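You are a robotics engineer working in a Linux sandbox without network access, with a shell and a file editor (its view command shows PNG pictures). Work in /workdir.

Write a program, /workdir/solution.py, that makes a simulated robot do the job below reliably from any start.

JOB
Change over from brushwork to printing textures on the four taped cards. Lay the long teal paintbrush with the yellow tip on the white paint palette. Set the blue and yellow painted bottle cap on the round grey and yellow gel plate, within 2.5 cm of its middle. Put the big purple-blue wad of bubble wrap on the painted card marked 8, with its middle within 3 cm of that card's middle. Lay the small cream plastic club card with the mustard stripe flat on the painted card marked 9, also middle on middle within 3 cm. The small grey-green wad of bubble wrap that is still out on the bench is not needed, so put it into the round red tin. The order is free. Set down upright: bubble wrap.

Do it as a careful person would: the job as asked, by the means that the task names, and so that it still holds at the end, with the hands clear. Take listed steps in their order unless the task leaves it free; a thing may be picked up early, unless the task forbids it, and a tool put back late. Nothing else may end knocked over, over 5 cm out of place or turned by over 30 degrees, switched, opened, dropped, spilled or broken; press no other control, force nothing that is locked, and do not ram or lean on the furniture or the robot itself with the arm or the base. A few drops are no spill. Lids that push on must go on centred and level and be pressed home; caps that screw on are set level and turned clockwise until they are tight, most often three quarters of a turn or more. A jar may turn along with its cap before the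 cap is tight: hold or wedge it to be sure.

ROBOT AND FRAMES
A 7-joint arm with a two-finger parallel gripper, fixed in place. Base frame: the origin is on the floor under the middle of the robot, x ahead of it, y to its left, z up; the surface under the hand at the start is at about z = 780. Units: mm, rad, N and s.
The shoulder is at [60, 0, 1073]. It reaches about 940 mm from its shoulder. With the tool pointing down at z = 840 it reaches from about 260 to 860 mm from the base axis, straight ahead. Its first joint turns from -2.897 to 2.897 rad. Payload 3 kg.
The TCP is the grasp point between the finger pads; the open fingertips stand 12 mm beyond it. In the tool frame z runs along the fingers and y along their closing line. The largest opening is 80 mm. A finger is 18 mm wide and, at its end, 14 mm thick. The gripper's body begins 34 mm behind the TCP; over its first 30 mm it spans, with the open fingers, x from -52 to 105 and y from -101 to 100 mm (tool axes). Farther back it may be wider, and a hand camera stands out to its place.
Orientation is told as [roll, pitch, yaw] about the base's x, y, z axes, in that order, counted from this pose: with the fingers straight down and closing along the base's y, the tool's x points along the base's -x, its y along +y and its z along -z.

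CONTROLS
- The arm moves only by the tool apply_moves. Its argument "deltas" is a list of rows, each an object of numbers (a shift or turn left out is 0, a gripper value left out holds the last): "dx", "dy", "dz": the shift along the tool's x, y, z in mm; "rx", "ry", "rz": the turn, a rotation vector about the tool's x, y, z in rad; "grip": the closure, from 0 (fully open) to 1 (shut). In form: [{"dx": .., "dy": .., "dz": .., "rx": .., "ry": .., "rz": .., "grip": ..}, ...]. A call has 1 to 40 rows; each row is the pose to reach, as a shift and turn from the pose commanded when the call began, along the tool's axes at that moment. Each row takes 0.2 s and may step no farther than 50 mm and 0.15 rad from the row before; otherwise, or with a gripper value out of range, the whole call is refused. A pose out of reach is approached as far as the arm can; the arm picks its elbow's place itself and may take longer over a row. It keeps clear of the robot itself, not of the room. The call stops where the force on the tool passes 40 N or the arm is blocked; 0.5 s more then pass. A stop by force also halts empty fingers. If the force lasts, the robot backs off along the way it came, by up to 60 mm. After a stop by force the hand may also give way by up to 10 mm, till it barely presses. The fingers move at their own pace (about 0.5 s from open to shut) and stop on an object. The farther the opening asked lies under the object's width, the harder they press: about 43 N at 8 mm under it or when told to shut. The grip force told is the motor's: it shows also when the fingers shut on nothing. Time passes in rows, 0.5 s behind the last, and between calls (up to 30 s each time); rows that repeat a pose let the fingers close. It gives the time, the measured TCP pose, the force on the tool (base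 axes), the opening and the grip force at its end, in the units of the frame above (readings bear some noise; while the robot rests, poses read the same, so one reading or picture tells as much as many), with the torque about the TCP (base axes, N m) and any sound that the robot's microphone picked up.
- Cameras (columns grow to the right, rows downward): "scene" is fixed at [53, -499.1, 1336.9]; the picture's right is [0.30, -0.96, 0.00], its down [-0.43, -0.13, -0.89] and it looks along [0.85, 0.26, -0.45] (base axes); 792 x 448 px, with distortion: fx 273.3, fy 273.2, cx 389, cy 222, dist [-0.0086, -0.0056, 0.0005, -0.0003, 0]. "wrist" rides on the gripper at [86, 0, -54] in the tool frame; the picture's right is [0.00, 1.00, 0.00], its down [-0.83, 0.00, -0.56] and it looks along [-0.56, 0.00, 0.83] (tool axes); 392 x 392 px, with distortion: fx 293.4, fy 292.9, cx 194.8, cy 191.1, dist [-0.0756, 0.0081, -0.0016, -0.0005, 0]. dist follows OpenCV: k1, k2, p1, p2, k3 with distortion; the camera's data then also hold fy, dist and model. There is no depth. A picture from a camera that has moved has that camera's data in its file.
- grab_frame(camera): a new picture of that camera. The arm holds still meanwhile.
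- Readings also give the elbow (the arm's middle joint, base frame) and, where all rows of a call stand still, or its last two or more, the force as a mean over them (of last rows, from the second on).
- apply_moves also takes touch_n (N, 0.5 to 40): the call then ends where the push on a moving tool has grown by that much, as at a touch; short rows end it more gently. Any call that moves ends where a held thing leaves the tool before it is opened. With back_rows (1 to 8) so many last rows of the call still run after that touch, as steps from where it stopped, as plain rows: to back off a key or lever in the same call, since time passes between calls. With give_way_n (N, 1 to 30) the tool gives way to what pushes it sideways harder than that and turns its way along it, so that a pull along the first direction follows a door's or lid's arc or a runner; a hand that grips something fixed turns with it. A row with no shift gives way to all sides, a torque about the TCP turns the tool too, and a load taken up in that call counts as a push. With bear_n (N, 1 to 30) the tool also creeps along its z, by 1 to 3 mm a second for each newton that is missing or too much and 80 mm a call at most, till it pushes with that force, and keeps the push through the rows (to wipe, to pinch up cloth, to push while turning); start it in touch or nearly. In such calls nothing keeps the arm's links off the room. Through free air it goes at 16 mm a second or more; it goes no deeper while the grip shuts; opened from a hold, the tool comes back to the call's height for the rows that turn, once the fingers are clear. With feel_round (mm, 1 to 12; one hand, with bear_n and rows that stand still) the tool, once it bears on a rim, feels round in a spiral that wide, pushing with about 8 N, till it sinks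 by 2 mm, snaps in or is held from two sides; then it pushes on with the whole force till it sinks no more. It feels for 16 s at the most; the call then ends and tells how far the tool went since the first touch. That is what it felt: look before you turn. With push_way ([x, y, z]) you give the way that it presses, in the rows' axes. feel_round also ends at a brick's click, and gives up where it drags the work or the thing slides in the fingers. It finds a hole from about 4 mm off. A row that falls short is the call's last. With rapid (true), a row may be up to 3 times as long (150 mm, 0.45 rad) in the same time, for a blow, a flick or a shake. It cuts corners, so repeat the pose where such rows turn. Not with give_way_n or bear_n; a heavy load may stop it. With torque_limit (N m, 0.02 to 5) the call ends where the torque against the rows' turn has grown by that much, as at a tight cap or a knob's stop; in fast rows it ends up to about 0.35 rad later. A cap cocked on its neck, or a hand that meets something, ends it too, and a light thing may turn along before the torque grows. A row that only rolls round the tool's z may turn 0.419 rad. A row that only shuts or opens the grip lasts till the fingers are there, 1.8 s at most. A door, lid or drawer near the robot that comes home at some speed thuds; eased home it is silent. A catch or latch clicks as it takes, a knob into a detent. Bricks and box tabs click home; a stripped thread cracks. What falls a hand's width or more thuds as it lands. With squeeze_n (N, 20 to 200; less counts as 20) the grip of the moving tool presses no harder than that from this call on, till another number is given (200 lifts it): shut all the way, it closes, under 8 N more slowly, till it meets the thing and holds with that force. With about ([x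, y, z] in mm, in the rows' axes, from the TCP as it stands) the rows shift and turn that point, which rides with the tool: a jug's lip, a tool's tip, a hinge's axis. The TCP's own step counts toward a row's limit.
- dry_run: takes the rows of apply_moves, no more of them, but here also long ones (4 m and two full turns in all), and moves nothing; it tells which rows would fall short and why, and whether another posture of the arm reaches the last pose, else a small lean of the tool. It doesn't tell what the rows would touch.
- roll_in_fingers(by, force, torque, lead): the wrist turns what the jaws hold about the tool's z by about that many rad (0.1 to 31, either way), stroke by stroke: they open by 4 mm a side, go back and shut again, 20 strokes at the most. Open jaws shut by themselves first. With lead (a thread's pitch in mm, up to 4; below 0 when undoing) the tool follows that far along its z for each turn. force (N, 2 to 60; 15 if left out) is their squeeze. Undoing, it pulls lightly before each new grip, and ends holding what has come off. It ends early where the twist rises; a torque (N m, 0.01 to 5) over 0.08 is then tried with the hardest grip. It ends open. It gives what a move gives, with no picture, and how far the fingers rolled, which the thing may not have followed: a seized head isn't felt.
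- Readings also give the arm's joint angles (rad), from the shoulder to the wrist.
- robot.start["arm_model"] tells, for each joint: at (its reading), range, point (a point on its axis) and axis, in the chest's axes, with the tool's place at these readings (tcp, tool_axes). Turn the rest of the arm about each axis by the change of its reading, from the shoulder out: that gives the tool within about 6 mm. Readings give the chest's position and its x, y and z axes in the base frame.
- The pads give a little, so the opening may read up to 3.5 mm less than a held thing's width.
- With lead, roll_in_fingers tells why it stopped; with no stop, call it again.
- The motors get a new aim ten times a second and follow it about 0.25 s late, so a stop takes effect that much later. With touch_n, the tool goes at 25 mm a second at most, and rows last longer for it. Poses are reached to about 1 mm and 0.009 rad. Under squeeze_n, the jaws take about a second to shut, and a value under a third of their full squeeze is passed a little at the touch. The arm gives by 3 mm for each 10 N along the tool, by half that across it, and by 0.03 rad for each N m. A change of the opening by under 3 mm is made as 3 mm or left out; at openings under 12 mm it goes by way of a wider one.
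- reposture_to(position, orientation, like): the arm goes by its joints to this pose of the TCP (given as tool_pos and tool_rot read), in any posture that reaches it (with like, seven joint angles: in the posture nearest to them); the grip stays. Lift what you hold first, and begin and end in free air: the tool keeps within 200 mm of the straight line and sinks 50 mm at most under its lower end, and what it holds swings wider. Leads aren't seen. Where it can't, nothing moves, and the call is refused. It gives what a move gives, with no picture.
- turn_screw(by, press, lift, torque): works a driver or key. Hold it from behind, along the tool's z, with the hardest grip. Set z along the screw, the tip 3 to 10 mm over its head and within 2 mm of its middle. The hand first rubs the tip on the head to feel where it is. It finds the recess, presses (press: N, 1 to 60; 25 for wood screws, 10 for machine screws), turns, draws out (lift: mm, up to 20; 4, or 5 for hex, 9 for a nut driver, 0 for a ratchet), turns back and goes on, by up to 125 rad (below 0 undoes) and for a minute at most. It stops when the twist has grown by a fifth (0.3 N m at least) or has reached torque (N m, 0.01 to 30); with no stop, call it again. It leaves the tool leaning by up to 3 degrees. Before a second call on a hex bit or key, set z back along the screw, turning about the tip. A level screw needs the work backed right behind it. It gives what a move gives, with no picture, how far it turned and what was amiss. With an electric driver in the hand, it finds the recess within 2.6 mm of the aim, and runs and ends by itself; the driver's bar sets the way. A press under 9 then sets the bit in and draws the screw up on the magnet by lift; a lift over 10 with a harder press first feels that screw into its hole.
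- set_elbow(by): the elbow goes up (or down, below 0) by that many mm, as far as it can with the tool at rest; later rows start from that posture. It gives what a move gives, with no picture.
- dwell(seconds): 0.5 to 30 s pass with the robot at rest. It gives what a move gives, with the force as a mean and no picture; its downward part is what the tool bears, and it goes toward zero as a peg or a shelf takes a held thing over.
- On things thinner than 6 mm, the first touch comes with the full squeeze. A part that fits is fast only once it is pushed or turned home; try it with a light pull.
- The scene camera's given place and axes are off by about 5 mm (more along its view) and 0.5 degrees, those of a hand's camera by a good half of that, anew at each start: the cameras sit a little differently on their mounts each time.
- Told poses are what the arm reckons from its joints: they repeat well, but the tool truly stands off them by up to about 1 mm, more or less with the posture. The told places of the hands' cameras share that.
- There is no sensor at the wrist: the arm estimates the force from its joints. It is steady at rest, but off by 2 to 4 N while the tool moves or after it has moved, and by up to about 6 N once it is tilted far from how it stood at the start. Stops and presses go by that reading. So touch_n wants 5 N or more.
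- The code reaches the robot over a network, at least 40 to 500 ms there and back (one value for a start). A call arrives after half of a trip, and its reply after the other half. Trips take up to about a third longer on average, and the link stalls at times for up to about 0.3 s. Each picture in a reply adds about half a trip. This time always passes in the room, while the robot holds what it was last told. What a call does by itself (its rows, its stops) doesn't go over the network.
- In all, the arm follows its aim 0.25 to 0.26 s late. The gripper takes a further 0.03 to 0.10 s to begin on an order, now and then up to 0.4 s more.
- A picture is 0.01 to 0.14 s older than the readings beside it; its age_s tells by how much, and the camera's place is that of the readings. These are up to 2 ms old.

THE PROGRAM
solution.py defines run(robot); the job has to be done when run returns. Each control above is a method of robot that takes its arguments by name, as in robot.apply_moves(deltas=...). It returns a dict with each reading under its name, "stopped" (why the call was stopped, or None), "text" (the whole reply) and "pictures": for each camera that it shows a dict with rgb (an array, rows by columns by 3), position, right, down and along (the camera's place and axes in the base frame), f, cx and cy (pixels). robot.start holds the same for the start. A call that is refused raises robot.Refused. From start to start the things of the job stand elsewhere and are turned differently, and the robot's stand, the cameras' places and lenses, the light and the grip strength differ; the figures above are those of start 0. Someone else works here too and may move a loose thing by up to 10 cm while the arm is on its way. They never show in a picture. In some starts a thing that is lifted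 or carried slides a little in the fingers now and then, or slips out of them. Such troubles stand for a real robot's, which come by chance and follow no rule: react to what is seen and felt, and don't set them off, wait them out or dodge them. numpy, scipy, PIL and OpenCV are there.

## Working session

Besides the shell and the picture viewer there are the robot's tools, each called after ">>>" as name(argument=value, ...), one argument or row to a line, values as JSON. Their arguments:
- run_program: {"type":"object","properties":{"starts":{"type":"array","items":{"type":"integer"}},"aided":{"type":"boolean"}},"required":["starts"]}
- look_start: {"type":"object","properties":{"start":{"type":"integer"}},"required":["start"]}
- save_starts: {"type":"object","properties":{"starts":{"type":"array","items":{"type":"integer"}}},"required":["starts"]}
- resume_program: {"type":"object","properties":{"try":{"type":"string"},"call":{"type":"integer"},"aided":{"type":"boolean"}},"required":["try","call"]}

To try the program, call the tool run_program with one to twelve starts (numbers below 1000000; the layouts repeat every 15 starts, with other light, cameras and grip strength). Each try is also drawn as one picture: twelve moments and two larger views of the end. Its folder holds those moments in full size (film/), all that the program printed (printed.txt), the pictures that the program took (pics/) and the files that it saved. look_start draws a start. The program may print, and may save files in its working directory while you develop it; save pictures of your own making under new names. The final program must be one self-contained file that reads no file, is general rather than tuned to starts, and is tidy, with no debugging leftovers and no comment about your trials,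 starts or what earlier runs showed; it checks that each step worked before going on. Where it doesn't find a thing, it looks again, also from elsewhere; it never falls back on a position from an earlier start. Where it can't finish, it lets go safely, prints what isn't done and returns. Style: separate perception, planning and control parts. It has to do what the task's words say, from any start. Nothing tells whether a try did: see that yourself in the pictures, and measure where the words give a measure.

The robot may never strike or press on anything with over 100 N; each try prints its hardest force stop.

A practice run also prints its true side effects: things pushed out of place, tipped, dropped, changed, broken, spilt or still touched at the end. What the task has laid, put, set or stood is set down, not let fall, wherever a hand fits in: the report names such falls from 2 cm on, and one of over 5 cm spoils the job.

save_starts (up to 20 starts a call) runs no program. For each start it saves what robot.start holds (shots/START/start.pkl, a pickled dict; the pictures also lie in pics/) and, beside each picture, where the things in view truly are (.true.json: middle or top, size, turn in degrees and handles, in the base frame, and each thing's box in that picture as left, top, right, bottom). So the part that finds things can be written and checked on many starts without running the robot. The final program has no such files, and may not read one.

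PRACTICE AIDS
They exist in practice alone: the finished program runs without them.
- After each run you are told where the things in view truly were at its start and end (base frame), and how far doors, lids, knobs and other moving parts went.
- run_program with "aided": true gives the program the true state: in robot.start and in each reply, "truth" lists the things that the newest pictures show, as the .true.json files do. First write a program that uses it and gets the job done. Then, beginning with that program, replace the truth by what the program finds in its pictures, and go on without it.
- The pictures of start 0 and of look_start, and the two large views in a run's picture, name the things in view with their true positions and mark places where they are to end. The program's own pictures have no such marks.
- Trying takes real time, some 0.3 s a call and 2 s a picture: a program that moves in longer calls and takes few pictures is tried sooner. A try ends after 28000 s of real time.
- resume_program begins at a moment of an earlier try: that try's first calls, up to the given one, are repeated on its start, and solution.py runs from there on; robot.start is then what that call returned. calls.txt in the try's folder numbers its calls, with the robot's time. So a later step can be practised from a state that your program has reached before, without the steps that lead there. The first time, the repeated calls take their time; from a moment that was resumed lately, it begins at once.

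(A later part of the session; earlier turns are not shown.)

```bash
cd /workdir && cat src/c_wads.py src/d_plan.py
```

```text
# ======================================================================== perception: wads

LEAST_WAD_LIKENESS = 0.32


class WadModel:
    """A wad: a film that tints what is behind it, shaped like a bullet with the given (height, radius) pairs."""

    def __init__(self, tint, outline, lying_tilt, lying_height):
        self.tint, self.middle_height = np.array(tint, np.float32), outline[-1][0] / 2
        self.standing = np.array([radius * level_way(heading) + height * UP for height, radius in outline
                                  for heading in np.radians(np.arange(0, 360, 20))])
        tipped = Rotation.from_euler("y", lying_tilt).apply(self.standing - self.middle_height * UP)
        self.lying = tipped + lying_height * UP

    def hull(self, wad):
        points = self.lying if wad.toppled else self.standing
        return wad.foot + np.column_stack([turned(points[:, :2], wad.heading), points[:, 2]])


WADS = {BIG_WAD: WadModel((56, 60, 109), ((0, 29), (20, 30), (40, 26), (60, 20), (78, 8), (86, 0)), 1.83, 26.5),
        SMALL_WAD: WadModel((41, 60, 64), ((0, 15), (30, 15.5), (55, 14), (66, 8), (74, 0)), 1.65, 15.0)}
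EDGE_NORMALS = np.array([level_way(heading)[:2] for heading in np.radians(np.arange(0, 360, 15))], np.float32).T


class Silhouette:
    """For each pixel of a picture, how much it looks like a wad and how much like the backdrop."""

    def __init__(self, model, view, behind, in_tin):
        seen, behind = hue(cv2.GaussianBlur(view.rgb, (0, 0), 1.2)), cv2.GaussianBlur(behind, (0, 0), 1.4)
        through = model.tint + 0.25 * behind
        wad = np.exp(-0.5 * (unlike(seen, hue(through)) / 0.12) ** 2)
        bare = np.exp(-0.5 * (unlike(seen, hue(behind)) / 0.12) ** 2)
        lightness = view.rgb[..., 1] / (behind[..., 1] + 8)
        light = (cv2.blur(bare * lightness, (91, 91)) + 0.01) / (cv2.blur(bare, (91, 91)) + 0.01)
        wad *= np.clip(5 * view.rgb[..., 1] / (light * through[..., 1]) - 2.2, 0, 1)
        bare = np.maximum(bare, 0.25 * in_tin)
        self.shares = np.dstack([wad, bare]) / (wad + bare + 0.05)[..., None]
        self.model, self.view = model, view
        warmth = hue(view.rgb) @ np.float32([1, -1])
        self.mottle = np.abs(warmth - cv2.GaussianBlur(warmth, (0, 0), 2.5))

    def blobs(self, level, middle, reach):
        """Places where a patch of a wad's colour and size stands out from the backdrop."""
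        z = level + self.model.middle_height
        grid = Grid.around(self.view.target(z), 280, 4.0)
        shares, seen = self.view.sample(grid.points(z), self.shares)
        shares, radius = shares * seen[..., None], self.model.standing[:, 0].max() / grid.step
        score = (cv2.GaussianBlur(shares[..., 0], (0, 0), 0.6 * radius)
                 * cv2.GaussianBlur(shares[..., 1], (0, 0), 1.5 * radius))
        cells = peaks(score * (apart(grid.places(), middle) < reach), 2 * radius, 3)
        return [(score[cell], np.append(grid.place(cell), level)) for cell in cells]

    def outlined(self, wad):
        """The window of the picture round a wad, and how far its pixels lie outside the wad's outline."""
        corners = self.view.project(self.model.hull(wad)).astype(np.float32)
        low, high = np.clip([corners.min(0) - 14, corners.max(0) + 14], 0, self.view.clear.shape[::-1]).astype(int)
        window = np.s_[low[1]:high[1], low[0]:high[0]]
        pixels = np.moveaxis(np.mgrid[window][::-1], 0, -1).astype(np.float32)
        return window, (pixels @ EDGE_NORMALS - (corners @ EDGE_NORMALS).max(0)).max(-1)

    def overlap(self, wad):
        """The overlap of a wad's outline with the patch of its colour, as a share of the two together."""
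        window, beyond = self.outlined(wad)
        inside, near = np.clip([0.5 - beyond / 2, 2 - beyond / 7], 0, 1) * self.view.clear[window]
        wad, bare = np.moveaxis(self.shares[window], -1, 0)
        return np.sum(inside * wad) / (np.sum(inside + (near - inside) * (0.3 + 0.7 * wad - 0.3 * bare)) + 1)

    def likeness(self, wad):
        """The overlap, less where the patch is not mottled as bubbles are or does not stand free."""
        window, beyond = self.outlined(wad)
        core, round_it = beyond < -2, np.abs(beyond - 7) < 5
        if not (core.any() and round_it.any()):
            return 0.0
        mottled = min(np.median(self.mottle[window][core]) / 0.04, 1) ** 2
        return self.overlap(wad) * mottled * self.shares[window][round_it, 1].mean()


def fitted_wad(guesses, silhouettes):
    """The wad, near one of the guesses, whose outline fits the pictures best."""
    def changed(guess, change):
        return replace(guess, foot=guess.foot + np.append(change[:2], 0), heading=guess.heading + change[2:].sum() / 25)

    def misfit(change, guess):
        return -np.mean([silhouette.overlap(changed(guess, change)) for silhouette in silhouettes])

    fits = []
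    for guess in guesses:
        count = 3 if guess.toppled else 2
        fit = optimize.minimize(misfit, np.zeros(count), (guess,), "Nelder-Mead", options={
            "initial_simplex": np.vstack([np.zeros(count), 6 * np.eye(count)]), "xatol": 0.5, "fatol": 0.01})
        fits.append((fit.fun, changed(guess, fit.x)))
    return min(fits, key=lambda fit: fit[0])[1]


def find_wad(kind, look, middle, reach, last, backdrop, tin):
    """The patch most like a wad, fitted as a standing or a toppled one; one picture can't tell which."""
    silhouettes = {view: Silhouette(WADS[kind], view, *backdrop.behind(view, tin)) for view in look.views}
    blobs = [blob for silhouette in silhouettes.values() for blob in silhouette.blobs(look.level, middle, reach)]
    spots, matches = [], []
    for _, foot in sorted(blobs, key=lambda blob: -blob[0]):
        showing = [silhouettes[view] for view in look.best_views(foot + 30 * UP)]
        if showing and len(spots) < 5 and all(apart(foot, spot) > 35 for spot in spots):
            spots.append(foot)
            lying = fitted_wad([Thing(kind, foot, heading, True) for heading in ALL_ROUND[::4]], showing[:1])
            guesses = [Thing(kind, foot), lying]
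            if last and len(look.views) == 1:
                guesses = [guess for guess in guesses if guess.toppled == last.toppled]
            wad = fitted_wad(guesses, showing)
            matches.append((np.mean([silhouette.likeness(wad) for silhouette in showing]) / LEAST_WAD_LIKENESS, wad))
    return convincing(matches, last)

# ======================================================================== planning

STRETCHED_ELBOW = 0.5
HOVER, LOWEST_TRAVEL, HIGHEST_TRAVEL = 85.0, 170.0, 250.0
HAND_BOXES = (((-19, 19), (-101, 101), (-55, -34)), ((-28, 28), (-102, 102), (-112, -55)),
              ((-52, -28), (-18, 18), (-85, -44)), ((72, 113), (-16, 16), (-85, -45)),
              ((25, 75), (-8, 8), (-100, -68)), ((0, 70), (-70, 0), (-140, -104)),
              ((-45, 45), (-45, 45), (-200, -104)))


class Kinematics:
    """Forward and inverse kinematics from the arm model that the robot reports."""

    def __init__(self, start):
        model = start["arm_model"]
        chest, axes = np.array(start["chest position"]), np.array(start["chest axes"]).T
        self.zero = np.array(model["at"])
        self.low, self.high = np.array(model["range"]).T
        self.points = chest + np.array(model["point"]) @ axes.T
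        self.axes = unit(np.array(model["axis"]) @ axes.T)
        self.tcp = chest + axes @ np.array(model["tcp"])
        self.tool = Rotation.from_matrix(axes @ np.array(model["tool_axes"]).T).as_matrix()
        self.shoulder = self.points[1]

    def forward(self, joints):
        """Tool places and turns, and the joints' points and axes, for rows of joint angles."""
        turn = np.tile(np.eye(3), (len(joints), 1, 1))
        shift = np.zeros((len(joints), 3))
        points, axes = [], []
        for point, axis, angle in zip(self.points, self.axes, (joints - self.zero).T):
            points.append(turn @ point + shift)
            axes.append(turn @ axis)
            turn = turn @ Rotation.from_rotvec(np.outer(angle, axis)).as_matrix()
            shift = points[-1] - turn @ point
        return turn @ self.tcp + shift, turn @ self.tool, np.stack(points, 1), np.stack(axes, 1)

    def natural(self, places, turns):
        """Elbow-up postures that face the given poses."""
        bearing = np.arctan2(places[:, 1] - self.shoulder[1], places[:, 0] - self.shoulder[0])
        roll = bearing - np.arctan2(-turns[:, 0, 1], turns[:, 1, 1])
        middle = (self.low[6] + self.high[6]) / 2
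        joints = np.tile([0.0, 0.3, 0.0, 2.0, 0.0, 1.0, 0.0], (len(places), 1))
        joints[:, 0], joints[:, 6] = bearing, middle + wrapped(roll - middle)
        return joints

    def inverse(self, places, turns, seeds=None):
        """Joint angles for many poses, and the room (rad) they leave; the room is -1 out of reach."""
        joints = self.natural(places, turns) if seeds is None else seeds.copy()
        for step in range(60):
            at, facing, points, axes = self.forward(joints)
            twist = Rotation.from_matrix(turns @ facing.transpose(0, 2, 1)).as_rotvec()
            error = np.hstack([(places - at) / 400, twist])
            jacobian = np.concatenate([np.cross(axes, at[:, None] - points) / 400, axes], 2)
            solver = jacobian @ np.linalg.inv(jacobian.transpose(0, 2, 1) @ jacobian + 2e-4 * np.eye(6))
            wish = (np.maximum(self.low + 0.35 - joints, 0) - np.maximum(joints - self.high + 0.35, 0))
            wish[:, 2] -= 0.15 * joints[:, 2]
            wish *= 0.5 * (step < 45)
            error_left = error - np.einsum("nji,nj->ni", jacobian, wish)
            change = wish + np.einsum("nji,ni->nj", solver, error_left)
            change *= np.minimum(1, 0.3 / (np.abs(change).max(1, keepdims=True) + 1e-9))
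            joints = np.clip(joints + change, self.low, self.high)
            joints[:, 3] = np.maximum(joints[:, 3], STRETCHED_ELBOW)
        room = np.minimum(joints - self.low, self.high - joints).min(1)
        room = np.minimum(room, joints[:, 3] - STRETCHED_ELBOW)
        return joints, np.where(np.abs(error).max(1) < 0.002, room, -1.0)

    def postures(self, poses, seeds=None):
        return self.inverse(np.array([pose.place for pose in poses]), np.array([pose.turn for pose in poses]), seeds)

    def drawn_in(self, joints):
        """The pose and posture with the hand high and near the robot, and the first and last joint as given."""
        posture = np.array([joints[0], -0.2, 0.0, 2.27, 0.0, 1.07, joints[6]])
        places, turns = self.forward(posture[None])[:2]
        return Pose(places[0], turns[0]), posture


def overhead(kinematics, pose, level):
    """The pose and posture over a pose from which the arm can travel, as high as it reaches well."""
    poses = [pose.at_height(max(pose.place[2], level + z)) for z in np.linspace(HIGHEST_TRAVEL, LOWEST_TRAVEL, 5)]
    postures, room = kinematics.postures(poses)
    choice = np.minimum(room, 0.2).argmax()
    return poses[choice], postures[choice]


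def viewpoint(kinematics, joints, target, distance, slant=0.0, yaws=ALL_ROUND):
    """A pose in easy reach from which the hand camera looks at the target, leaning by about slant."""
    options = list(itertools.product(yaws, np.radians(np.arange(0, 50, 8))))
    turns = [hand_turn(yaw, CAMERA_TILT - lean) for yaw, lean in options]
    poses = [Pose(target - turn @ (distance * CAMERA_AXES[:, 2] + CAMERA_PLACE), turn) for turn in turns]
    postures, room = kinematics.postures(poses)
    cost = (np.abs(np.array(options)[:, 1] - slant) + 0.06 * np.abs(postures - joints).max(1)
            + 3 * np.maximum(0.35 - room, 0))
    return poses[cost.argmin()]


def box_points(boxes, spacing):
    """Points on the faces of boxes."""
    points = []
    for box in boxes:
        ticks = [np.linspace(low, high, int((high - low) / spacing) + 2) for low, high in box]
        lattice = np.array(list(itertools.product(*ticks)))
        points.append(lattice[(np.isclose(lattice[..., None], box)).any((1, 2))])
    return np.vstack(points)


def finger_points(opening):
    inner = opening / 2
    one = box_points((((-9, 9), (inner, inner + FINGER_THICKNESS), (-6, FINGERTIP)),
                      ((-10, 10), (inner, inner + 26), (-34, -6))), 6)
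    return np.vstack([one, one * [1, -1, 1]])


class Surroundings:
    """The distance to the bench, and to what stands on it near a place."""

    def __init__(self, grid, level, edge, points, things):
        self.grid, self.level, self.edge = grid, level, edge
        tops = np.full(grid.shape, level)
        cells = np.round(grid.cell(points)).astype(int)
        inside = ((cells >= 0) & (cells < grid.shape)).all(1)
        np.maximum.at(tops, tuple(cells[inside].T), points[inside, 2])
        for thing in things:
            beyond = thing.beyond(grid.places())
            covered = np.abs(beyond + 2) < 3 if thing.kind is TIN else beyond < 1
            tops[covered] = np.maximum(tops[covered], thing.top[2])
        solid = level + grid.step * np.arange(80) < tops[..., None]
        solid[0, 0, 0] = True
        self.gaps = (ndimage.distance_transform_edt(~solid) - ndimage.distance_transform_edt(solid)) * grid.step

    def gap(self, points):
        cells = np.concatenate([self.grid.cell(points), (points[..., 2:] - self.level) / self.grid.step], -1)
        return ndimage.map_coordinates(self.gaps, np.moveaxis(cells, -1, 0), order=1, mode="nearest")

    def headroom(self, points):
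        """How far points are over the bench's top; three times as far before its edge is as good."""
        return np.maximum(points[..., 2] - self.level, (self.edge - points[..., 0]) / 3)


@dataclass
class Option:
    """One way to take or to put a thing. Two options go together when they have the same hold."""
    poses: list
    hold: float
    cost: float = 0.0
    safety: float = 0.0

    @property
    def merit(self):
        return np.sqrt(self.safety) - self.cost


def feasible(options, kinematics, surroundings, opening):
    """The options that can be done, with their safety: 1 with ample room for hand, fingers and joints."""
    places = np.array([[pose.place for pose in option.poses] for option in options])
    turns = np.array([[pose.turn for pose in option.poses] for option in options])

    def spread(points):
        return np.einsum("nkij,pj->nkpi", turns, points) + places[:, :, None]

    body, fingers = spread(box_points(HAND_BOXES, 14)), spread(finger_points(opening))
    finger_room = (surroundings.gap(fingers) + 3) / 15
    tips = fingers[..., 2] < surroundings.level + 22
    margins = [(surroundings.gap(body).min((1, 2)) - 3) / 22,
               (surroundings.headroom(body).min((1, 2)) - 1) / 3,
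               np.where(tips, np.maximum(finger_room, 0.1 + finger_room / 10), finger_room).min((1, 2))]
    safety = np.minimum(np.min(margins, 0), 1)
    above = places[:, -1] * [1, 1, 0] + (surroundings.level + LOWEST_TRAVEL) * UP
    stages = [(places[:, stage], turns[:, stage]) for stage in {0, places.shape[1] // 2, places.shape[1] - 1}]
    for place, turn in stages + [(places[:, 0] + HOVER * UP, turns[:, 0]), (above, turns[:, -1])]:
        hopeful = safety > 0
        if hopeful.any():
            room = kinematics.inverse(place[hopeful], turn[hopeful])[1]
            safety[hopeful] = np.minimum(safety[hopeful], np.where(room > 0.04, 0.4 + 2.5 * room, 0))
    for option, value in zip(options, safety):
        option.safety = value
    return [option for option in options if option.safety > 0]


def best(options):
    if not options:
        raise Trouble("there is no room for the hand")
    return max(options, key=lambda option: option.merit)


def best_pair(takes, puts):
    """The take and the put with one hold of which the worse is best."""
    holds = {option.hold for option in takes} & {option.hold for option in puts}
    if not holds:
        raise Trouble("there is no room for the hand")
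    pairs = [[best([option for option in options if option.hold == hold]) for options in (takes, puts)]
             for hold in sorted(holds)]
    return max(pairs, key=lambda pair: 3 * min(pair[0].merit, pair[1].merit) + pair[0].merit + pair[1].merit)


def fingertips_on(place, turn):
    """The pose over a place in which the lowest corner of the fingertips is level with it."""
    return Pose(place + (9 * abs(turn[2, 0]) - FINGERTIP * turn[2, 2]) * UP, turn)


def spots_around(middle, radii):
    """The middle and rings of places round it, each with its distance from the middle."""
    rings = [(middle + radius * level_way(heading), radius) for radius in radii for heading in ALL_ROUND[::4]]
    return [(middle, 0)] + rings


def leaning_hand(edge, outward, lean, side, opening, depth):
    """The hand leans outward, and a card's edge lies on its lower pad, depth up from the tip."""
    along = -outward * np.sin(lean) - UP * np.cos(lean)
    lower = outward * np.cos(lean) - UP * np.sin(lean)
    turn = np.column_stack([np.cross(side * lower, along), side * lower, along])
    return Pose(edge + (depth - FINGERTIP) * along - opening / 2 * lower, turn)


def pitches(low, high):
    return np.radians(np.arange(low, high + 1, 8))


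def pinches(place, yaws, tilts, cost=0.0):
    """Options with the fingertips just over the surface at a place."""
    return [Option([fingertips_on(place + 2 * UP, hand_turn(yaw, pitch))], pitch, cost + 0.3 * abs(pitch))
            for yaw, pitch in itertools.product(yaws, tilts)]


def clasps(place, tilts, cost=0.0, yaws=ALL_ROUND):
    """Options with the TCP at a place."""
    return [Option([Pose(place, hand_turn(yaw, pitch))], pitch, cost + 0.5 * abs(pitch))
            for yaw, pitch in itertools.product(yaws, tilts)]


WEDGE_LEAN = np.radians(28)
WEDGE_OPENING = 22.5
RAISING_STAGES = 7
PERCH = 16.0
CARD_DEPTH = 16.0
SLIDE_OPENING = 24.0


def wedge_poses(card, outward, side, push=0.0, perch=PERCH):
    """The way to take a card by its faces: feeling for the bench, round its end, and up about its far end.

    Beside a card on a perch the lower finger finds the bench; at the bench's edge it feels on the card itself.
    """
    length = card.kind.length
    end = card.foot + perch * UP + (length / 2 - push) * outward
    wedged = leaning_hand(end, outward, WEDGE_LEAN, side, WEDGE_OPENING, 10.0)
    poses = [wedged.shifted((8 + push) * outward), wedged]
    if not perch:
        probe = wedged.shifted((PERCH + card.kind.height) * UP - 62 * outward)
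        poses[:0] = [probe, probe.shifted(5 * UP), poses[0].shifted((PERCH + 6) * UP)]
    for height in np.linspace(perch + 3, 77, RAISING_STAGES):
        inward = max(length - np.sqrt(length ** 2 - height ** 2) - 9, -1.0)
        poses.append(wedged.shifted((height - perch) * UP - inward * outward))
    return poses


def laying_poses(middle, outward, side, depth=CARD_DEPTH):
    """The way to lay a card: far end down, near end lowered on the lower pad, and out from under it."""
    length = CLUB_CARD.length
    far_end = middle - (length / 2 - 9) * outward

    def stage(slope, lean, opening, depth):
        edge = far_end + length * (outward * np.cos(np.radians(slope)) + UP * np.sin(np.radians(slope)))
        return leaning_hand(edge, outward, np.radians(lean), side, opening, depth)

    poses = [stage(50, 40, 0, depth)]
    poses += [stage(slope, np.interp(slope, [13, 42], [30, 40]), SLIDE_OPENING, np.interp(slope, [13, 42], [10, depth]))
              for slope in (42, 34, 26, 19, 13)]
    return poses + [poses[-1].shifted(20 * outward)]


LANE = 110.0
OVER_THE_EDGE = np.array([-1.0, 0.0, 0.0])
TURN_PER_SLIDE = 0.01
PRESS_OPENING = 16.0


def berths(wood, kinematics, pose_at):
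    """Places on the bench's edge with a clear lane to them, at which the arm easily takes a pose."""
    places = wood.grid.points(wood.level)
    lane = np.abs(places[:, 0, 0] - wood.edge - LANE / 2) < LANE / 2
    spots = [np.array([wood.edge, *place[1:]]) for place in places[0, wood.room[lane].min(0) > 65][::4]]
    if spots:
        room = [kinematics.postures([pose_at(spot).shifted(z * UP) for spot in spots])[1] for z in (0, LOWEST_TRAVEL)]
        spots = list(itertools.compress(spots, np.min(room, 0) > 0.35))
    if not spots:
        raise Trouble("there is no free place at the bench's edge")
    return spots


def way_towards(wood, start, goals, reach):
    """The place, at most reach from the start, on the way to a goal that keeps best to the bare wood."""
    room = np.minimum(wood.room, wood.grid.places()[..., 0] - wood.edge)
    effort, totals = 1 + (np.maximum(60 - room, 0) / 10) ** 2, np.full(room.shape, np.inf)
    for goal in goals:
        totals[wood.grid.nearest(goal)] = 0
    for _ in range(sum(room.shape)):
        straight = ndimage.minimum_filter(totals, footprint=ndimage.generate_binary_structure(2, 1))
        totals = np.min([totals, straight + effort, ndimage.minimum_filter(totals, 3) + np.sqrt(2) * effort], 0)
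    cell, around = wood.grid.nearest(start), np.pad(totals, 1, constant_values=np.inf)
    while totals[cell] > 0 and apart(wood.grid.place(cell), start) < reach:
        step = np.unravel_index(around[cell[0]:cell[0] + 3, cell[1]:cell[1] + 3].argmin(), (3, 3))
        cell = tuple(np.add(cell, step) - 1)
    return np.append(wood.grid.place(cell), start[2])


def askew(card, way):
    """The least turn that lays a card's length along a way."""
    return wrapped(2 * (np.arctan2(way[1], way[0]) - card.heading)) / 2


def overhangs(card, edge):
    """Whether a card lies lengthwise over the bench's edge, far enough to get a finger under it."""
    return card.foot[0] < edge + 26 and abs(askew(card, OVER_THE_EDGE)) < 0.4


def edge_pose(spot):
    """The hand's pose round the end of a card that overhangs the bench's edge at a spot."""
    return leaning_hand(spot + 30 * OVER_THE_EDGE, OVER_THE_EDGE, WEDGE_LEAN, 1, WEDGE_OPENING, 10.0)


@dataclass(frozen=True)
class Slide:
    """The fingertips press on a spot of a card, and shift and turn it."""
    spot: np.ndarray
    shift: np.ndarray
    turn: float = 0.0
    cost: float = 0.0

    def options(self, level):
        place = np.append(self.spot[:2], level + 2)
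        return [Option([fingertips_on(place + part * self.shift, hand_turn(yaw + part * self.turn, pitch))
                        for part in (0, 0.5, 1)], pitch, abs(pitch))
                for yaw, pitch in itertools.product(ALL_ROUND, pitches(-16, 40))]

    def shove(self, card, obstacles):
        """How far the card would push what lies in its way."""
        stages = [replace(card, foot=card.foot + part * self.shift, heading=card.heading + part * self.turn)
                  for part in np.linspace(0.1, 1, 10)]
        return np.mean([np.sum(stage.beyond(obstacles) < 3) > 2 for stage in stages]) * np.linalg.norm(self.shift)


def harmless(slides, card, wood):
    """The slides that run a card into next to nothing, the best first."""
    obstacles = wood.obstacles[apart(wood.obstacles, card.foot) < 240]
    shoves = [(slide.shove(card, obstacles), slide) for slide in slides]
    return [slide for shove, slide in sorted(shoves, key=lambda pair: pair[0] / 5 + pair[1].cost) if shove < 10]


def slides_to_edge(card, wood, spots, reach):
    """Slides that bring a card nearer to lying lengthwise over the edge at one of the spots."""
    inside, turn = card.foot[0] - wood.edge, askew(card, OVER_THE_EDGE)
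    if inside < LANE + 25 and min(abs(spot[1] - card.foot[1]) for spot in spots) < 25:
        shift = (inside - (12 if abs(turn) < 0.2 + 0.005 * inside else LANE + 50)) * OVER_THE_EDGE
    else:
        shift = way_towards(wood, card.foot, [spot - LANE * OVER_THE_EDGE for spot in spots], reach) - card.foot
        turn = askew(card, shift)
    slides = []
    for aside, part, (wish, cost) in itertools.product(np.radians([0, 25, -25, 50, -50]), (1, 0.5),
                                                       ((turn, 0.0), (0.0, 0.3), (-turn, 0.6))):
        way, most = np.append(part * turned(shift[:2], aside), 0), TURN_PER_SLIDE * part * np.linalg.norm(shift)
        slides.append(Slide(card.foot, way, np.clip(wish, -most, most), cost + abs(aside) + 1 - part))
    return slides


def slides_downhill(card, slope, reach):
    """Slides that draw a card, by its leading end, off what it leans on; any way will do without a known slope."""
    ways = [level_way(heading)[:2] for heading in ALL_ROUND[::3]]
    return [Slide(card.foot[:2] + turned(np.clip(60 * way, [-34, -18], [34, 18]), card.heading),
                  np.append(reach * turned(way, card.heading), 0), cost=way @ slope)
            for way in ways if way @ slope <= -0.8 * np.linalg.norm(slope)]


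def tipping_pose(spot):
    """The hand lies before a spot on the bench's edge, with its fingers over the top and pointing a little up."""
    return Pose(spot + 13 * UP - 21 * OVER_THE_EDGE, hand_turn(np.pi, np.radians(100)))
```

```bash
cd /workdir && cat src/e_arm.py; sed -n 1,300p src/f_job.py
```

```text
# ======================================================================== control


class Dropped(Trouble):
    """The held thing has left the fingers."""


class Refusal(Trouble):
    """The robot would not make a move."""


class Arm:
    """Moves the robot and keeps its newest readings."""

    def __init__(self, robot):
        self.robot, self.readings = robot, robot.start
        self.kinematics = Kinematics(robot.start)
        self.level = ROUGH_LEVEL
        self.loaded, self.refused = False, []

    @property
    def pose(self):
        return Pose(np.array(self.readings["tool_pos"], float), hand_turn(*self.readings["tool_rot"][::-1]))

    @property
    def joints(self):
        return np.array(self.readings["joint angles"], float)

    @property
    def opening(self):
        return self.readings["width"]

    def call(self, control, **arguments):
        """Runs a control and tells whether it ended at a touch; other stops are troubles."""
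        try:
            self.readings = control(**arguments)
        except self.robot.Refused as refusal:
            raise Refusal(f"a move was refused: {refusal}") from None
        stop = self.readings["stopped"] or ""
        if "left the tool" in stop and self.loaded:
            self.loaded = False
            raise Dropped("it slipped out of the fingers")
        if not stop or "left the tool" in stop:
            return False
        if "touch_n" in arguments and ("as much as was asked" in stop or "passed its limit" in stop):
            return True
        raise Trouble(f"the arm was stopped: {stop}")

    def row(self, pose):
        now = self.pose
        shift = now.turn.T @ (pose.place - now.place)
        twist = Rotation.from_matrix(now.turn.T @ pose.turn).as_rotvec()
        return dict(zip(("dx", "dy", "dz", "rx", "ry", "rz"), map(float, (*shift, *twist))))

    def follow(self, *poses, step=40.0, **options):
        """Goes through the poses in straight steps, and tells whether a touch ended the way."""
        way, last = [], self.pose
        for pose in poses:
            shift, twist = pose.place - last.place, Rotation.from_matrix(last.turn.T @ pose.turn).as_rotvec()
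            count = int(max(np.linalg.norm(shift) / step, np.linalg.norm(twist) / 0.13)) + 1
            way += [Pose(last.place + part * shift, last.turn @ Rotation.from_rotvec(part * twist).as_matrix())
                    for part in np.arange(1, count + 1) / count]
            last = pose
        return any(self.call(self.robot.apply_moves, deltas=[self.row(pose) for pose in way[first:first + 40]],
                             **options) for first in range(0, len(way), 40))

    def shift(self, shift, **options):
        return self.follow(self.pose.shifted(shift), **options)

    def feel_down(self, pose, beyond, force=6.0):
        """Goes straight down to the pose and up to beyond past it; tells how far over it a touch came."""
        for stage, step, limit in ((8, 5, force + 2), (-beyond, 0.8, force)):
            if self.follow(pose.shifted(stage * UP), step=step, touch_n=limit):
                return self.pose.place[2] - pose.place[2]
            if np.linalg.norm(self.pose.place - pose.place - stage * UP) > 6:
                self.refused.append(pose)
                raise Refusal("the arm does not reach there")
        return None

    def draw(self, poses, force):
        """Presses down at the first pose, and keeps the pressure along the rest."""
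        down = (self.pose.turn.T @ -UP).tolist()
        self.follow(poses[0], poses[0], *poses, step=8, bear_n=force, push_way=down)

    def open_to(self, opening, **options):
        closure = float(np.clip(1 - opening / WIDE_OPEN, 0, 1))
        self.call(self.robot.apply_moves, deltas=[{"grip": closure}] * 2, **options)

    def shut(self, force):
        self.open_to(0.0, squeeze_n=force)

    def let_go(self, opening):
        self.loaded = False
        self.open_to(opening)

    def rise(self):
        above = overhead(self.kinematics, self.pose, self.level)[0]
        if above.place[2] > self.pose.place[2] + 5:
            self.follow(above, step=25 if self.loaded else 45)

    def swing(self, pose, posture):
        """Goes by the joints to a pose in free air; with the arm drawn in if the robot finds no direct way."""
        try:
            self.reposture(pose, posture)
        except Refusal:
            self.refused.append(pose)
            for joints in (self.joints, posture):
                self.reposture(*self.kinematics.drawn_in(joints))
            self.reposture(pose, posture)
            self.refused.pop()

    def reposture(self, pose, posture):
        angles = Rotation.from_matrix(pose.turn @ TOOL_DOWN).as_euler("xyz")
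        self.call(self.robot.reposture_to, position=pose.place.tolist(), orientation=angles.tolist(),
                  like=posture.tolist())

    def travel(self, pose):
        """Goes up, over everything on the bench and straight down to the pose."""
        above, posture = overhead(self.kinematics, pose, self.level)
        self.rise()
        self.swing(above, posture)
        if above.place[2] > pose.place[2]:
            self.follow(pose, step=25 if self.loaded else 40)

    def picture(self):
        return View(self.robot.grab_frame(camera="wrist")["pictures"]["wrist"], self.opening)



# ======================================================================== the job

SURVEY_SPOTS = np.array([(330, -220), (330, 40), (330, 300), (330, 550), (545, 480), (545, 250), (545, 20),
                         (545, -210), (760, -130), (760, 110), (760, 350)])
SLANTED_SPOTS = np.array([(740, 250), (740, 0)])
LOOK_DISTANCE = 400.0
ROUNDS, ATTEMPTS = 3, 3
MISHAPS = (Trouble, ValueError, cv2.error)


class Scout:
    """Takes the hand camera where it is needed, and keeps what it has found."""

    def __init__(self, arm):
        self.arm, self.level = arm, ROUGH_LEVEL
        self.mount, self.gains, self.backdrop = np.zeros(6), np.ones(3, np.float32), None
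        self.things, self.hints, self.points, self.doubted = {}, {}, np.zeros((0, 3)), []
        self.surveys = 0

    def view(self):
        view = self.arm.picture().correct(self.mount)
        view.gains = self.gains
        return view

    def aim(self, spot, slant=0.0, yaws=ALL_ROUND):
        target = np.array([spot[0], spot[1], self.level])
        self.arm.travel(viewpoint(self.arm.kinematics, self.arm.joints, target, LOOK_DISTANCE, slant, yaws))

    def find(self, kind, look, middle, reach):
        last = self.things.get(kind)
        if kind in WADS:
            return find_wad(kind, look, middle, reach, last, self.backdrop, self.things.get(TIN))
        return find_flat(kind, look, middle, reach, last, self.backdrop)

    def note(self, kind, thing):
        """Keeps a sighting of a thing, or that it was not seen."""
        self.things.pop(kind, None)
        self.hints.pop(kind, None)
        if thing:
            self.things[kind], self.hints[kind] = thing, thing.foot
        return thing

    def expect(self, kind, place):
        """Keeps where to look first for a thing that the hand has moved."""
        self.note(kind, None)
        self.hints[kind] = place

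    def survey(self, kinds):
        """Looks over the whole bench, each time from other places, and notes where the things are."""
        offset = 70 * level_way(2.4 * self.surveys)[:2] * (self.surveys > 0)
        self.surveys += 1
        views = []
        for spots, slant in ((SURVEY_SPOTS, 0.0), (SLANTED_SPOTS, 0.6)):
            for spot in spots:
                self.aim(spot + offset, slant)
                views.append(self.view())
        look = Look(views, self.level) if self.backdrop else self.learn(views)
        for kind in sorted(kinds, key=lambda kind: kind in WADS):
            self.note(kind, self.find(kind, look, BENCH_MIDDLE + 5 * UP, BENCH_REACH))
        return look

    def learn(self, views):
        """Takes the camera's mount and colours, and the bench's level and looks, from the first survey."""
        self.mount, self.level = calibrate(views)
        self.arm.level, self.gains = self.level, white_balance(views)
        for view in views:
            view.gains = self.gains
        self.backdrop = Backdrop(Look(views, self.level))
        return self.backdrop.look

    def scan(self, spot, slant=0.0):
        """A picture from over the spot, and four from round that place."""
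        self.aim(spot, slant)
        middle, views = self.arm.pose, [self.view()]
        for heading in np.radians([45, 135, 225, 315]):
            self.arm.follow(middle.shifted(52 * level_way(heading)))
            views.append(self.view())
        return Look(views, self.level)

    def locate(self, kind):
        """Finds a thing from close by, and gives it with the pictures of its surroundings."""
        for slant in (0.0, 0.0, 0.3, 0.0):
            if kind not in self.hints:
                self.survey([kind])
            if kind in self.hints:
                spot = self.hints[kind]
                look = self.scan(spot, slant)
                thing = self.note(kind, self.find(kind, look, spot, 170))
                if thing and apart(thing.foot, spot) < 45:
                    return thing, look
        raise Trouble(f"the {kind.name} was not found")

    def sees(self, thing, look):
        """Whether a look shows the thing as it stood."""
        fresh = self.find(thing.kind, look, thing.foot, 60)
        return (fresh is not None and apart(fresh.foot, thing.foot) < IN_PLACE
                and (fresh.toppled, fresh.upturned) == (thing.toppled, thing.upturned))

    def confirm(self, thing):
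        """Raises if a thing seems to have been moved, unless that doubt has proved groundless before."""
        groundless = any(old.kind is thing.kind and apart(old.foot, thing.foot) < 4 for old in self.doubted)
        view = self.view()
        if not groundless and view.shows(thing.foot[None], 30)[0] and not self.sees(thing, Look([view], self.level)):
            self.doubted.append(thing)
            raise Trouble(f"the {thing.kind.name} is no longer seen where it stood")

    def surroundings(self, place, look, ignored, clutter=np.zeros((0, 3))):
        """What stands round a place, from the pictures and from what is known."""
        kept = ~look.views[0].shows(self.points, 45) & (self.points[:, 2] > self.level + 30)
        self.points = np.vstack([self.points[kept], raised_points(look.views, self.level, self.backdrop.edge)])
        for thing in self.things.values():
            if thing.kind is not TIN:
                on_it = (thing.beyond(self.points) < 12) & (self.points[:, 2] < thing.top[2] + 14)
                self.points = self.points[~on_it]
        known = [thing for thing in self.things.values() if thing.kind not in ignored]
        return Surroundings(Grid.around(place, 240, 3.0), self.level, self.backdrop.edge,
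                            np.vstack([self.points, clutter]), known)

    def bare_wood(self, thing, look=None):
        """Where the bench is free for a thing, from a look or else from a new survey."""
        others = [other for other in self.things.values() if other.kind is not thing.kind]
        return BareWood(look or self.survey([]), self.backdrop, thing, others)


class Task:
    """Moves one thing to its goal."""
    kind = goal_kind = None
    opening = release = WIDE_OPEN
    tolerance = 0.0
    most_mends = 4

    def __init__(self, arm, scout):
        self.arm, self.scout = arm, scout
        self.missed, self.has_fallen = [], False
        self.trouble = "it was not begun"

    def work(self):
        """Tries till the thing is seen in its place, or the attempts are used up."""
        for _ in range(ATTEMPTS):
            try:
                self.attempt()
                self.trouble = None
                return
            except MISHAPS as trouble:
                self.trouble = str(trouble)
                print(f"{self.kind.name}: {trouble}")

    def recheck(self):
        """Looks whether a finished step still holds."""
        try:
            if not self.is_done(self.scout.locate(self.kind)[0], self.scout.things[self.goal_kind]):
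                raise Trouble("it is no longer in its place")
        except MISHAPS as trouble:
            self.trouble = str(trouble)

    def is_done(self, thing, goal):
        return apart(thing.foot, goal.foot) < self.tolerance and not self.has_fallen

    def attempt(self):
        goal, look = self.scout.locate(self.goal_kind)
        puts = self.feasible(*self.puts(goal, look), self.release)
        thing, look = self.ready(goal)
        if self.is_done(thing, goal):
            return
        takes = self.feasible(*self.takes(thing, look), self.opening)
        self.carry(thing, takes, puts, goal.top, goal if self.goal_kind is TIN else None)
        thing, look = self.scout.locate(self.kind)
        if not (self.is_done(thing, goal) and self.scout.sees(goal, look)):
            raise Trouble("it does not lie as it should")

    def ready(self, goal):
        """Finds the thing and sees to it that it can be taken."""
        for _ in range(self.most_mends):
            thing, look = self.scout.locate(self.kind)
            if self.is_done(thing, goal) or not self.mend(thing, look, goal):
                return thing, look
        raise Trouble("it could not be brought to lie so that it can be taken")

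    def mend(self, thing, look, goal):
        """Does one step towards righting a thing that has fallen badly; tells whether there was need."""
        return False

    def feasible(self, options, surroundings, opening):
        options = [option for option in options if not any(map(option.poses[0].resembles, self.arm.refused))]
        return options and feasible(options, self.arm.kinematics, surroundings, opening)

    def carry(self, thing, takes, puts, place, tin=None):
        """Takes the thing and puts it at a place, rather not by a grip that has missed before."""
        for take in takes:
            take.cost += 0.4 * sum(map(take.poses[0].closes_like, self.missed))
        take, put = best_pair(takes, puts)
        try:
            self.fetch(thing, take)
            self.arm.travel(overhead(self.arm.kinematics, put.poses[0], self.scout.level)[0])
            if tin and rim_shift(tin, self.scout.view()) > IN_PLACE:
                raise Trouble("the tin has been moved")
            self.arm.follow(put.poses[0].shifted(HOVER * UP), step=25)
            self.put(put.poses)
            self.scout.expect(self.kind, place)
            self.has_fallen = False
        except Dropped:
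            self.scout.expect(self.kind, self.arm.pose.at_height(self.scout.level).place)
            self.has_fallen = True
            raise
        finally:
            self.clear_hand(take)

    def fetch(self, thing, take):
        self.arm.travel(take.poses[0].shifted(HOVER * UP))
        self.scout.confirm(thing)
        self.arm.open_to(self.opening)
        self.missed.append(take.poses[0])
        self.take(take.poses)
        self.missed.clear()

    def clear_hand(self, take):
        """Sets down what is still held where it was taken, and lifts the open hand away."""
        if self.arm.loaded:
            with contextlib.suppress(Trouble):
                self.arm.travel(take.poses[0].shifted(HOVER * UP))
            with contextlib.suppress(Trouble):
                self.arm.feel_down(self.arm.pose.at_height(take.poses[0].place[2]), 3)
        self.arm.let_go(max(self.arm.opening, self.release))
        self.arm.rise()
        self.arm.open_to(WIDE_OPEN)

    def lift(self):
        self.arm.loaded = True
        self.arm.shift(60 * UP, step=12)

    def leave(self):
        self.arm.let_go(self.release)
        self.arm.shift(70 * UP, step=14)


class PinchTask(Task):
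    """A low, rigid thing is taken with the fingertips just over the surface."""

    def takes(self, thing, look):
        clutter = self.scout.backdrop.clutter(look, thing)
        return self.grips(thing), self.scout.surroundings(thing.foot, look, [self.kind], clutter)

    def puts(self, goal, look):
        return self.rests(goal), self.scout.surroundings(goal.foot, look, [self.kind, self.goal_kind])

    def take(self, poses):
        touch = self.arm.feel_down(poses[0], 8)
        if touch is not None and touch > 3:
            raise Trouble("the fingers did not come down beside it")
        self.arm.shift(2 * UP)
        self.arm.shut(25)
        if abs(self.arm.opening - self.kind.width + 1.5) > 3.5:
            self.arm.open_to(self.opening)
            raise Trouble("the fingers did not close on it")
        self.lift()

    def put(self, poses):
        if self.arm.feel_down(poses[0], 8) is None:
            raise Trouble("nothing bears it")
        self.arm.shift(0.8 * UP)
        self.leave()


class BrushTask(PinchTask):
    kind, goal_kind, opening, release, tolerance = BRUSH, PALETTE, 32.0, 17.0, 35.0

    def grips(self, brush):
        return pinches(brush.foot, brush.heading + np.array([0, np.pi]), pitches(-16, 16))

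    def rests(self, palette):
        return [option for askew in (0, 0.2, -0.2) for option in
                pinches(palette.top, palette.heading + askew + np.array([0, np.pi]), pitches(-16, 16), abs(askew))]


class CapTask(PinchTask):
    kind, goal_kind, opening, release, tolerance = CAP, GEL_PLATE, 45.0, 41.0, 21.0
    tilts, tipping_tilt = np.radians([-24, -16, -8, 0, 8, 16, 24, 30, 36, 41]), np.radians(-27)

    def is_done(self, cap, plate):
        return super().is_done(cap, plate) and not cap.upturned

    def mend(self, cap, look, plate):
        if cap.upturned:
            self.turn_over(cap, look)
        return cap.upturned

    def turn_over(self, cap, look):
        """Swings the cap past upright at the bench's edge; one that the leaning hand can't get at is only moved."""
        grips, here = self.takes(cap, look)
        spots = berths(self.scout.bare_wood(cap), self.arm.kinematics, tipping_pose)
        spot = min(spots, key=lambda spot: apart(spot, cap.foot))
        takes = self.feasible(pinches(cap.foot, ALL_ROUND, [self.tipping_tilt]), here, self.opening)
        if takes:
            self.carry(cap, takes, [Option([tipping_pose(spot)], self.tipping_tilt)], spot - 25 * OVER_THE_EDGE)
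        else:
            place = spot - LANE * OVER_THE_EDGE
            there = self.scout.surroundings(place, self.scout.scan(place), [self.kind])
            puts = self.feasible(self.grips(replace(cap, foot=place)), there, self.release)
```

```bash
cd /workdir && sed -n 300,560p src/f_job.py
```

```text
            puts = self.feasible(self.grips(replace(cap, foot=place)), there, self.release)
            self.carry(cap, self.feasible(grips, here, self.opening), puts, place)

    def grips(self, cap):
        return pinches(cap.foot, ALL_ROUND, self.tilts)

    def rests(self, plate):
        return [option for spot, off in spots_around(plate.top, [9, 15])
                for option in pinches(spot, ALL_ROUND, self.tilts, (off / 25) ** 2)]


class WadTask(Task):
    """A soft wad is clasped over its middle with an upright hand, so that it stays upright."""
    grip_height = lying_grip_height = 0.0

    def is_done(self, wad, goal):
        return super().is_done(wad, goal) and not wad.toppled

    def takes(self, wad, look):
        options = clasps(wad.foot + self.grip_height * UP, pitches(-16, 16))
        return options, self.scout.surroundings(wad.foot, look, [self.kind])

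    def mend(self, wad, look, goal):
        if wad.toppled:
            self.stand_up(wad, look, self.standing_place(goal))
        return wad.toppled

    def stand_up(self, wad, look, place):
        """Stands a toppled wad up at a place; one that the leaning hand can't get at is only turned."""
        here = self.scout.surroundings(wad.foot, look, [self.kind])
        there = self.scout.surroundings(place, self.scout.scan(place), [self.kind])
        takes = self.feasible(self.tip_grips(wad), here, self.opening)
        puts = [Option([Pose(place + self.grip_height * UP, hand_turn(yaw, pitch))], 0, 2 * (pitch + 0.7))
                for yaw in ALL_ROUND for pitch in pitches(-40, -32)]
        if not takes:
            grips = [grip for heading in ALL_ROUND for grip in self.tip_grips(Thing(self.kind, place, heading))]
            handy = best(self.feasible(grips, there, self.opening)).poses[0].turn[:, 2]
            takes = self.feasible(self.waist_grips(wad), here, self.opening)
            puts = self.waist_grips(Thing(self.kind, place, np.arctan2(-handy[1], -handy[0])))
        self.carry(wad, takes, self.feasible(puts, there, self.release), place)

    def tip_grips(self, wad):
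        """The hand leans over a toppled wad's tip, so that it can swing through a right angle."""
        place = (wad.foot + (self.grip_height - self.kind.height / 2) * level_way(wad.heading)
                 + self.lying_grip_height * UP)
        return [Option([Pose(place + up * UP, hand_turn(wad.heading, pitch))], 0, 2 * (1 - pitch) + up / 30)
                for pitch in np.radians([44, 49, 54]) for up in (0, 7, 13) if up < self.kind.width / 5]

    def waist_grips(self, wad):
        place = wad.foot + self.lying_grip_height * UP
        return [Option([Pose(place, hand_turn(wad.heading + turn))], turn) for turn in (0, np.pi)]

    def take(self, poses):
        if self.arm.feel_down(poses[0], 0) is not None:
            raise Trouble("the fingers came down on it")
        for _ in range(6):
            before = self.arm.opening
            self.arm.shut(20)
            if before - self.arm.opening < 1:
                break
        if self.arm.opening < 5:
            self.arm.open_to(self.opening)
            raise Trouble("the fingers did not close on it")
        self.lift()

    def put(self, poses):
        self.arm.feel_down(poses[0], 1.5, force=5)
        self.leave()


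class BigWadTask(WadTask):
    kind, goal_kind, tolerance = BIG_WAD, CARD_8, 24.0
    grip_height, lying_grip_height = 53.0, 25.0

    def puts(self, card, look):
        options = [option for spot, off in spots_around(card.top, [10])
                   for option in clasps(spot + self.grip_height * UP, pitches(-16, 16), off / 40)]
        return options, self.scout.surroundings(card.foot, look, [self.kind, self.goal_kind])

    def standing_place(self, card):
        return card.top


class SmallWadTask(WadTask):
    kind, goal_kind, opening, release, tolerance = SMALL_WAD, TIN, 64.0, 46.0, 62.0
    grip_height, lying_grip_height = 52.0, 18.0
    stood_at = None

    def is_done(self, wad, tin):
        return apart(wad.foot, tin.foot) < self.tolerance

    def takes(self, wad, look):
        self.stood_at = wad.foot
        return super().takes(wad, look)

    def puts(self, tin, look):
        surroundings = self.scout.surroundings(tin.foot, look, [self.kind], tin_contents(look, tin))
        options = []
        for spot, off in spots_around(tin.foot + 2 * UP, [12, 24]):
            crowding = max(0.0, 36 - surroundings.gap(spot + np.outer([30, 50, 65], UP)).min()) / 20
            options += clasps(spot + (self.grip_height + 2) * UP, pitches(-16, 16), crowding)
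        return options, surroundings

    def standing_place(self, tin):
        return self.scout.things[self.kind].foot if self.stood_at is None else self.stood_at


class CardTask(Task):
    """The club card is taken by its faces, with a leaning hand, and let down on the lower pad.

    For that it has to overhang a perch; if it lies flat, it is first slid part way over the bench's edge.
    """
    kind, goal_kind, opening, release, tolerance = CLUB_CARD, CARD_9, WEDGE_OPENING, SLIDE_OPENING, 24.0
    most_mends, draws_left = 20, 4
    support = wood = last_slide = None

    def is_done(self, card, goal):
        return super().is_done(card, goal) and card.foot[2] < goal.foot[2] + 6

    def ready(self, goal):
        self.wood = self.last_slide = None
        return super().ready(goal)

    def mend(self, card, look, goal):
        self.check_slide(card)
        self.scout.aim(card.foot, np.radians(48), card.heading + np.radians([-90, 90]))
        view, level, self.support = self.scout.view(), self.scout.level, None
        card = with_height(card, look.views[0], view, level)
        flat, reach = (4.0, 18.0) if self.scout.backdrop.is_mat(card.foot) else (2.0, 75.0)
        if card.foot[2] < level + flat:
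            if overhangs(card, self.scout.backdrop.edge):
                return False
            self.slide(card, look, self.slides_onward(card, goal, reach))
            return True
        slope = find_slope(card, view)
        if np.linalg.norm(slope) < 0.15 and card.foot[2] > level + 11:
            self.support = find_support(card, view, level)
            return False
        if not self.draws_left:
            raise Trouble("it does not come off what it lies on")
        self.slide(card, look, slides_downhill(card, slope, reach))
        self.draws_left -= 1
        return True

    def check_slide(self, card):
        if self.last_slide:
            start, shift = self.last_slide
            if (card.foot - start) @ shift < 0.25 * shift @ shift and np.linalg.norm(shift) > 10:
                raise Trouble("it does not slide")

    def slides_onward(self, card, goal, reach):
        """A flat card goes towards the bench's edge, or to the goal's middle if it is inside the goal's tapes."""
        if goal.beyond(card.foot) < 0:
            way, self.has_fallen = (goal.foot - card.foot) * [1, 1, 0], False
            return [Slide(card.foot, way * reach / max(np.linalg.norm(way), reach))]
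        self.wood = self.wood or self.scout.bare_wood(card)
        return slides_to_edge(card, self.wood, berths(self.wood, self.arm.kinematics, edge_pose), reach)

    def slide(self, card, look, slides):
        """Does the best slide that harms nothing and leaves room for the hand."""
        surroundings = self.scout.surroundings(card.foot, look, [self.kind])
        for slide in harmless(slides, card, self.scout.bare_wood(card, look)):
            options = self.feasible(slide.options(self.scout.level), surroundings, PRESS_OPENING)
            if options:
                return self.draw(card, best(options).poses, slide.shift)
        raise Trouble("there is no free way to slide it")

    def draw(self, card, poses, shift):
        arm, level = self.arm, self.scout.level
        try:
            arm.travel(poses[0].shifted(HOVER * UP))
            arm.open_to(PRESS_OPENING)
            touch = arm.feel_down(poses[0], 8)
            if touch is None or touch > card.foot[2] - level + 8:
                raise Trouble("the fingers did not come down on it")
            arm.draw([pose.shifted(touch * UP) for pose in poses], 8)
            self.scout.expect(self.kind, np.append((card.foot + 0.9 * shift)[:2], level))
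            self.last_slide = card.foot, shift
        finally:
            arm.rise()
            arm.open_to(WIDE_OPEN)

    def takes(self, card, look):
        """On a perch, the end that overhangs least is best; the other must first be pushed in."""
        options, card = [], replace(card, foot=np.append(card.foot[:2], self.scout.level))
        for end, side in itertools.product((1, -1), repeat=2):
            outward, hold = end * level_way(card.heading), -side if card.upturned else side
            if self.support is not None:
                push = float(np.clip(-end * self.support * 1.7, 0, 22))
                options.append(Option(wedge_poses(card, outward, side, push), hold, push / 30))
            elif outward @ OVER_THE_EDGE > 0:
                options.append(Option(wedge_poses(card, outward, side, perch=0), hold))
        return options, self.scout.surroundings(card.foot, look, [self.kind])

    def puts(self, card, look):
        options = [Option(laying_poses(card.top, level_way(card.heading + turn), side), side, 0.6 * abs(np.sin(turn)))
                   for turn in ALL_ROUND for side in (1, -1)]
        return options, self.scout.surroundings(card.foot, look, [self.kind, self.goal_kind])

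    def take(self, poses):
        arm = self.arm
        touch = arm.feel_down(poses[0], 6, force=5)
        if touch is None or abs(touch) > 5:
            raise Trouble("the lower finger did not come down on the bench")
        poses = [pose.shifted((touch + 0.3) * UP) for pose in poses]
        arm.follow(*poses[1:-RAISING_STAGES - 1], step=8)
        arm.follow(poses[-RAISING_STAGES - 1], step=2)
        arm.shut(20)
        if arm.opening < 6:
            raise Trouble("the fingers did not close on it")
        arm.follow(*poses[-RAISING_STAGES:], step=4)
        arm.shift(-3 * UP)
        arm.open_to(12)
        along, across = arm.pose.turn[:, 2], arm.pose.turn[:, 1]
        arm.shift(9 * along + 6 * np.sign(across[2]) * across, step=3)
        arm.shut(20)
        self.lift()

    def put(self, poses):
        arm = self.arm
        if arm.feel_down(poses[0], 10, force=5) is None:
            arm.loaded = False
            raise Dropped("there was no card in the fingers")
        arm.shift(0.5 * UP)
        arm.let_go(self.release)
        arm.follow(*poses[1:], step=4)
        arm.shift(60 * UP, step=15)


def run(robot):
    arm = Arm(robot)
    scout = Scout(arm)
    tasks = [task(arm, scout) for task in (SmallWadTask, BrushTask, BigWadTask, CapTask, CardTask)]
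    with contextlib.suppress(*MISHAPS):
        scout.survey([kind for task in tasks for kind in (task.kind, task.goal_kind)])
    for _ in range(ROUNDS):
        for task in tasks:
            if task.trouble:
                task.work()
        for task in tasks:
            if not task.trouble:
                task.recheck()
        if not any(task.trouble for task in tasks):
            print("All five things were seen in their places.")
            return
    for task in tasks:
        if task.trouble:
            print(f"Not done: the {task.kind.name} to the {task.goal_kind.name}, since {task.trouble}.")
```

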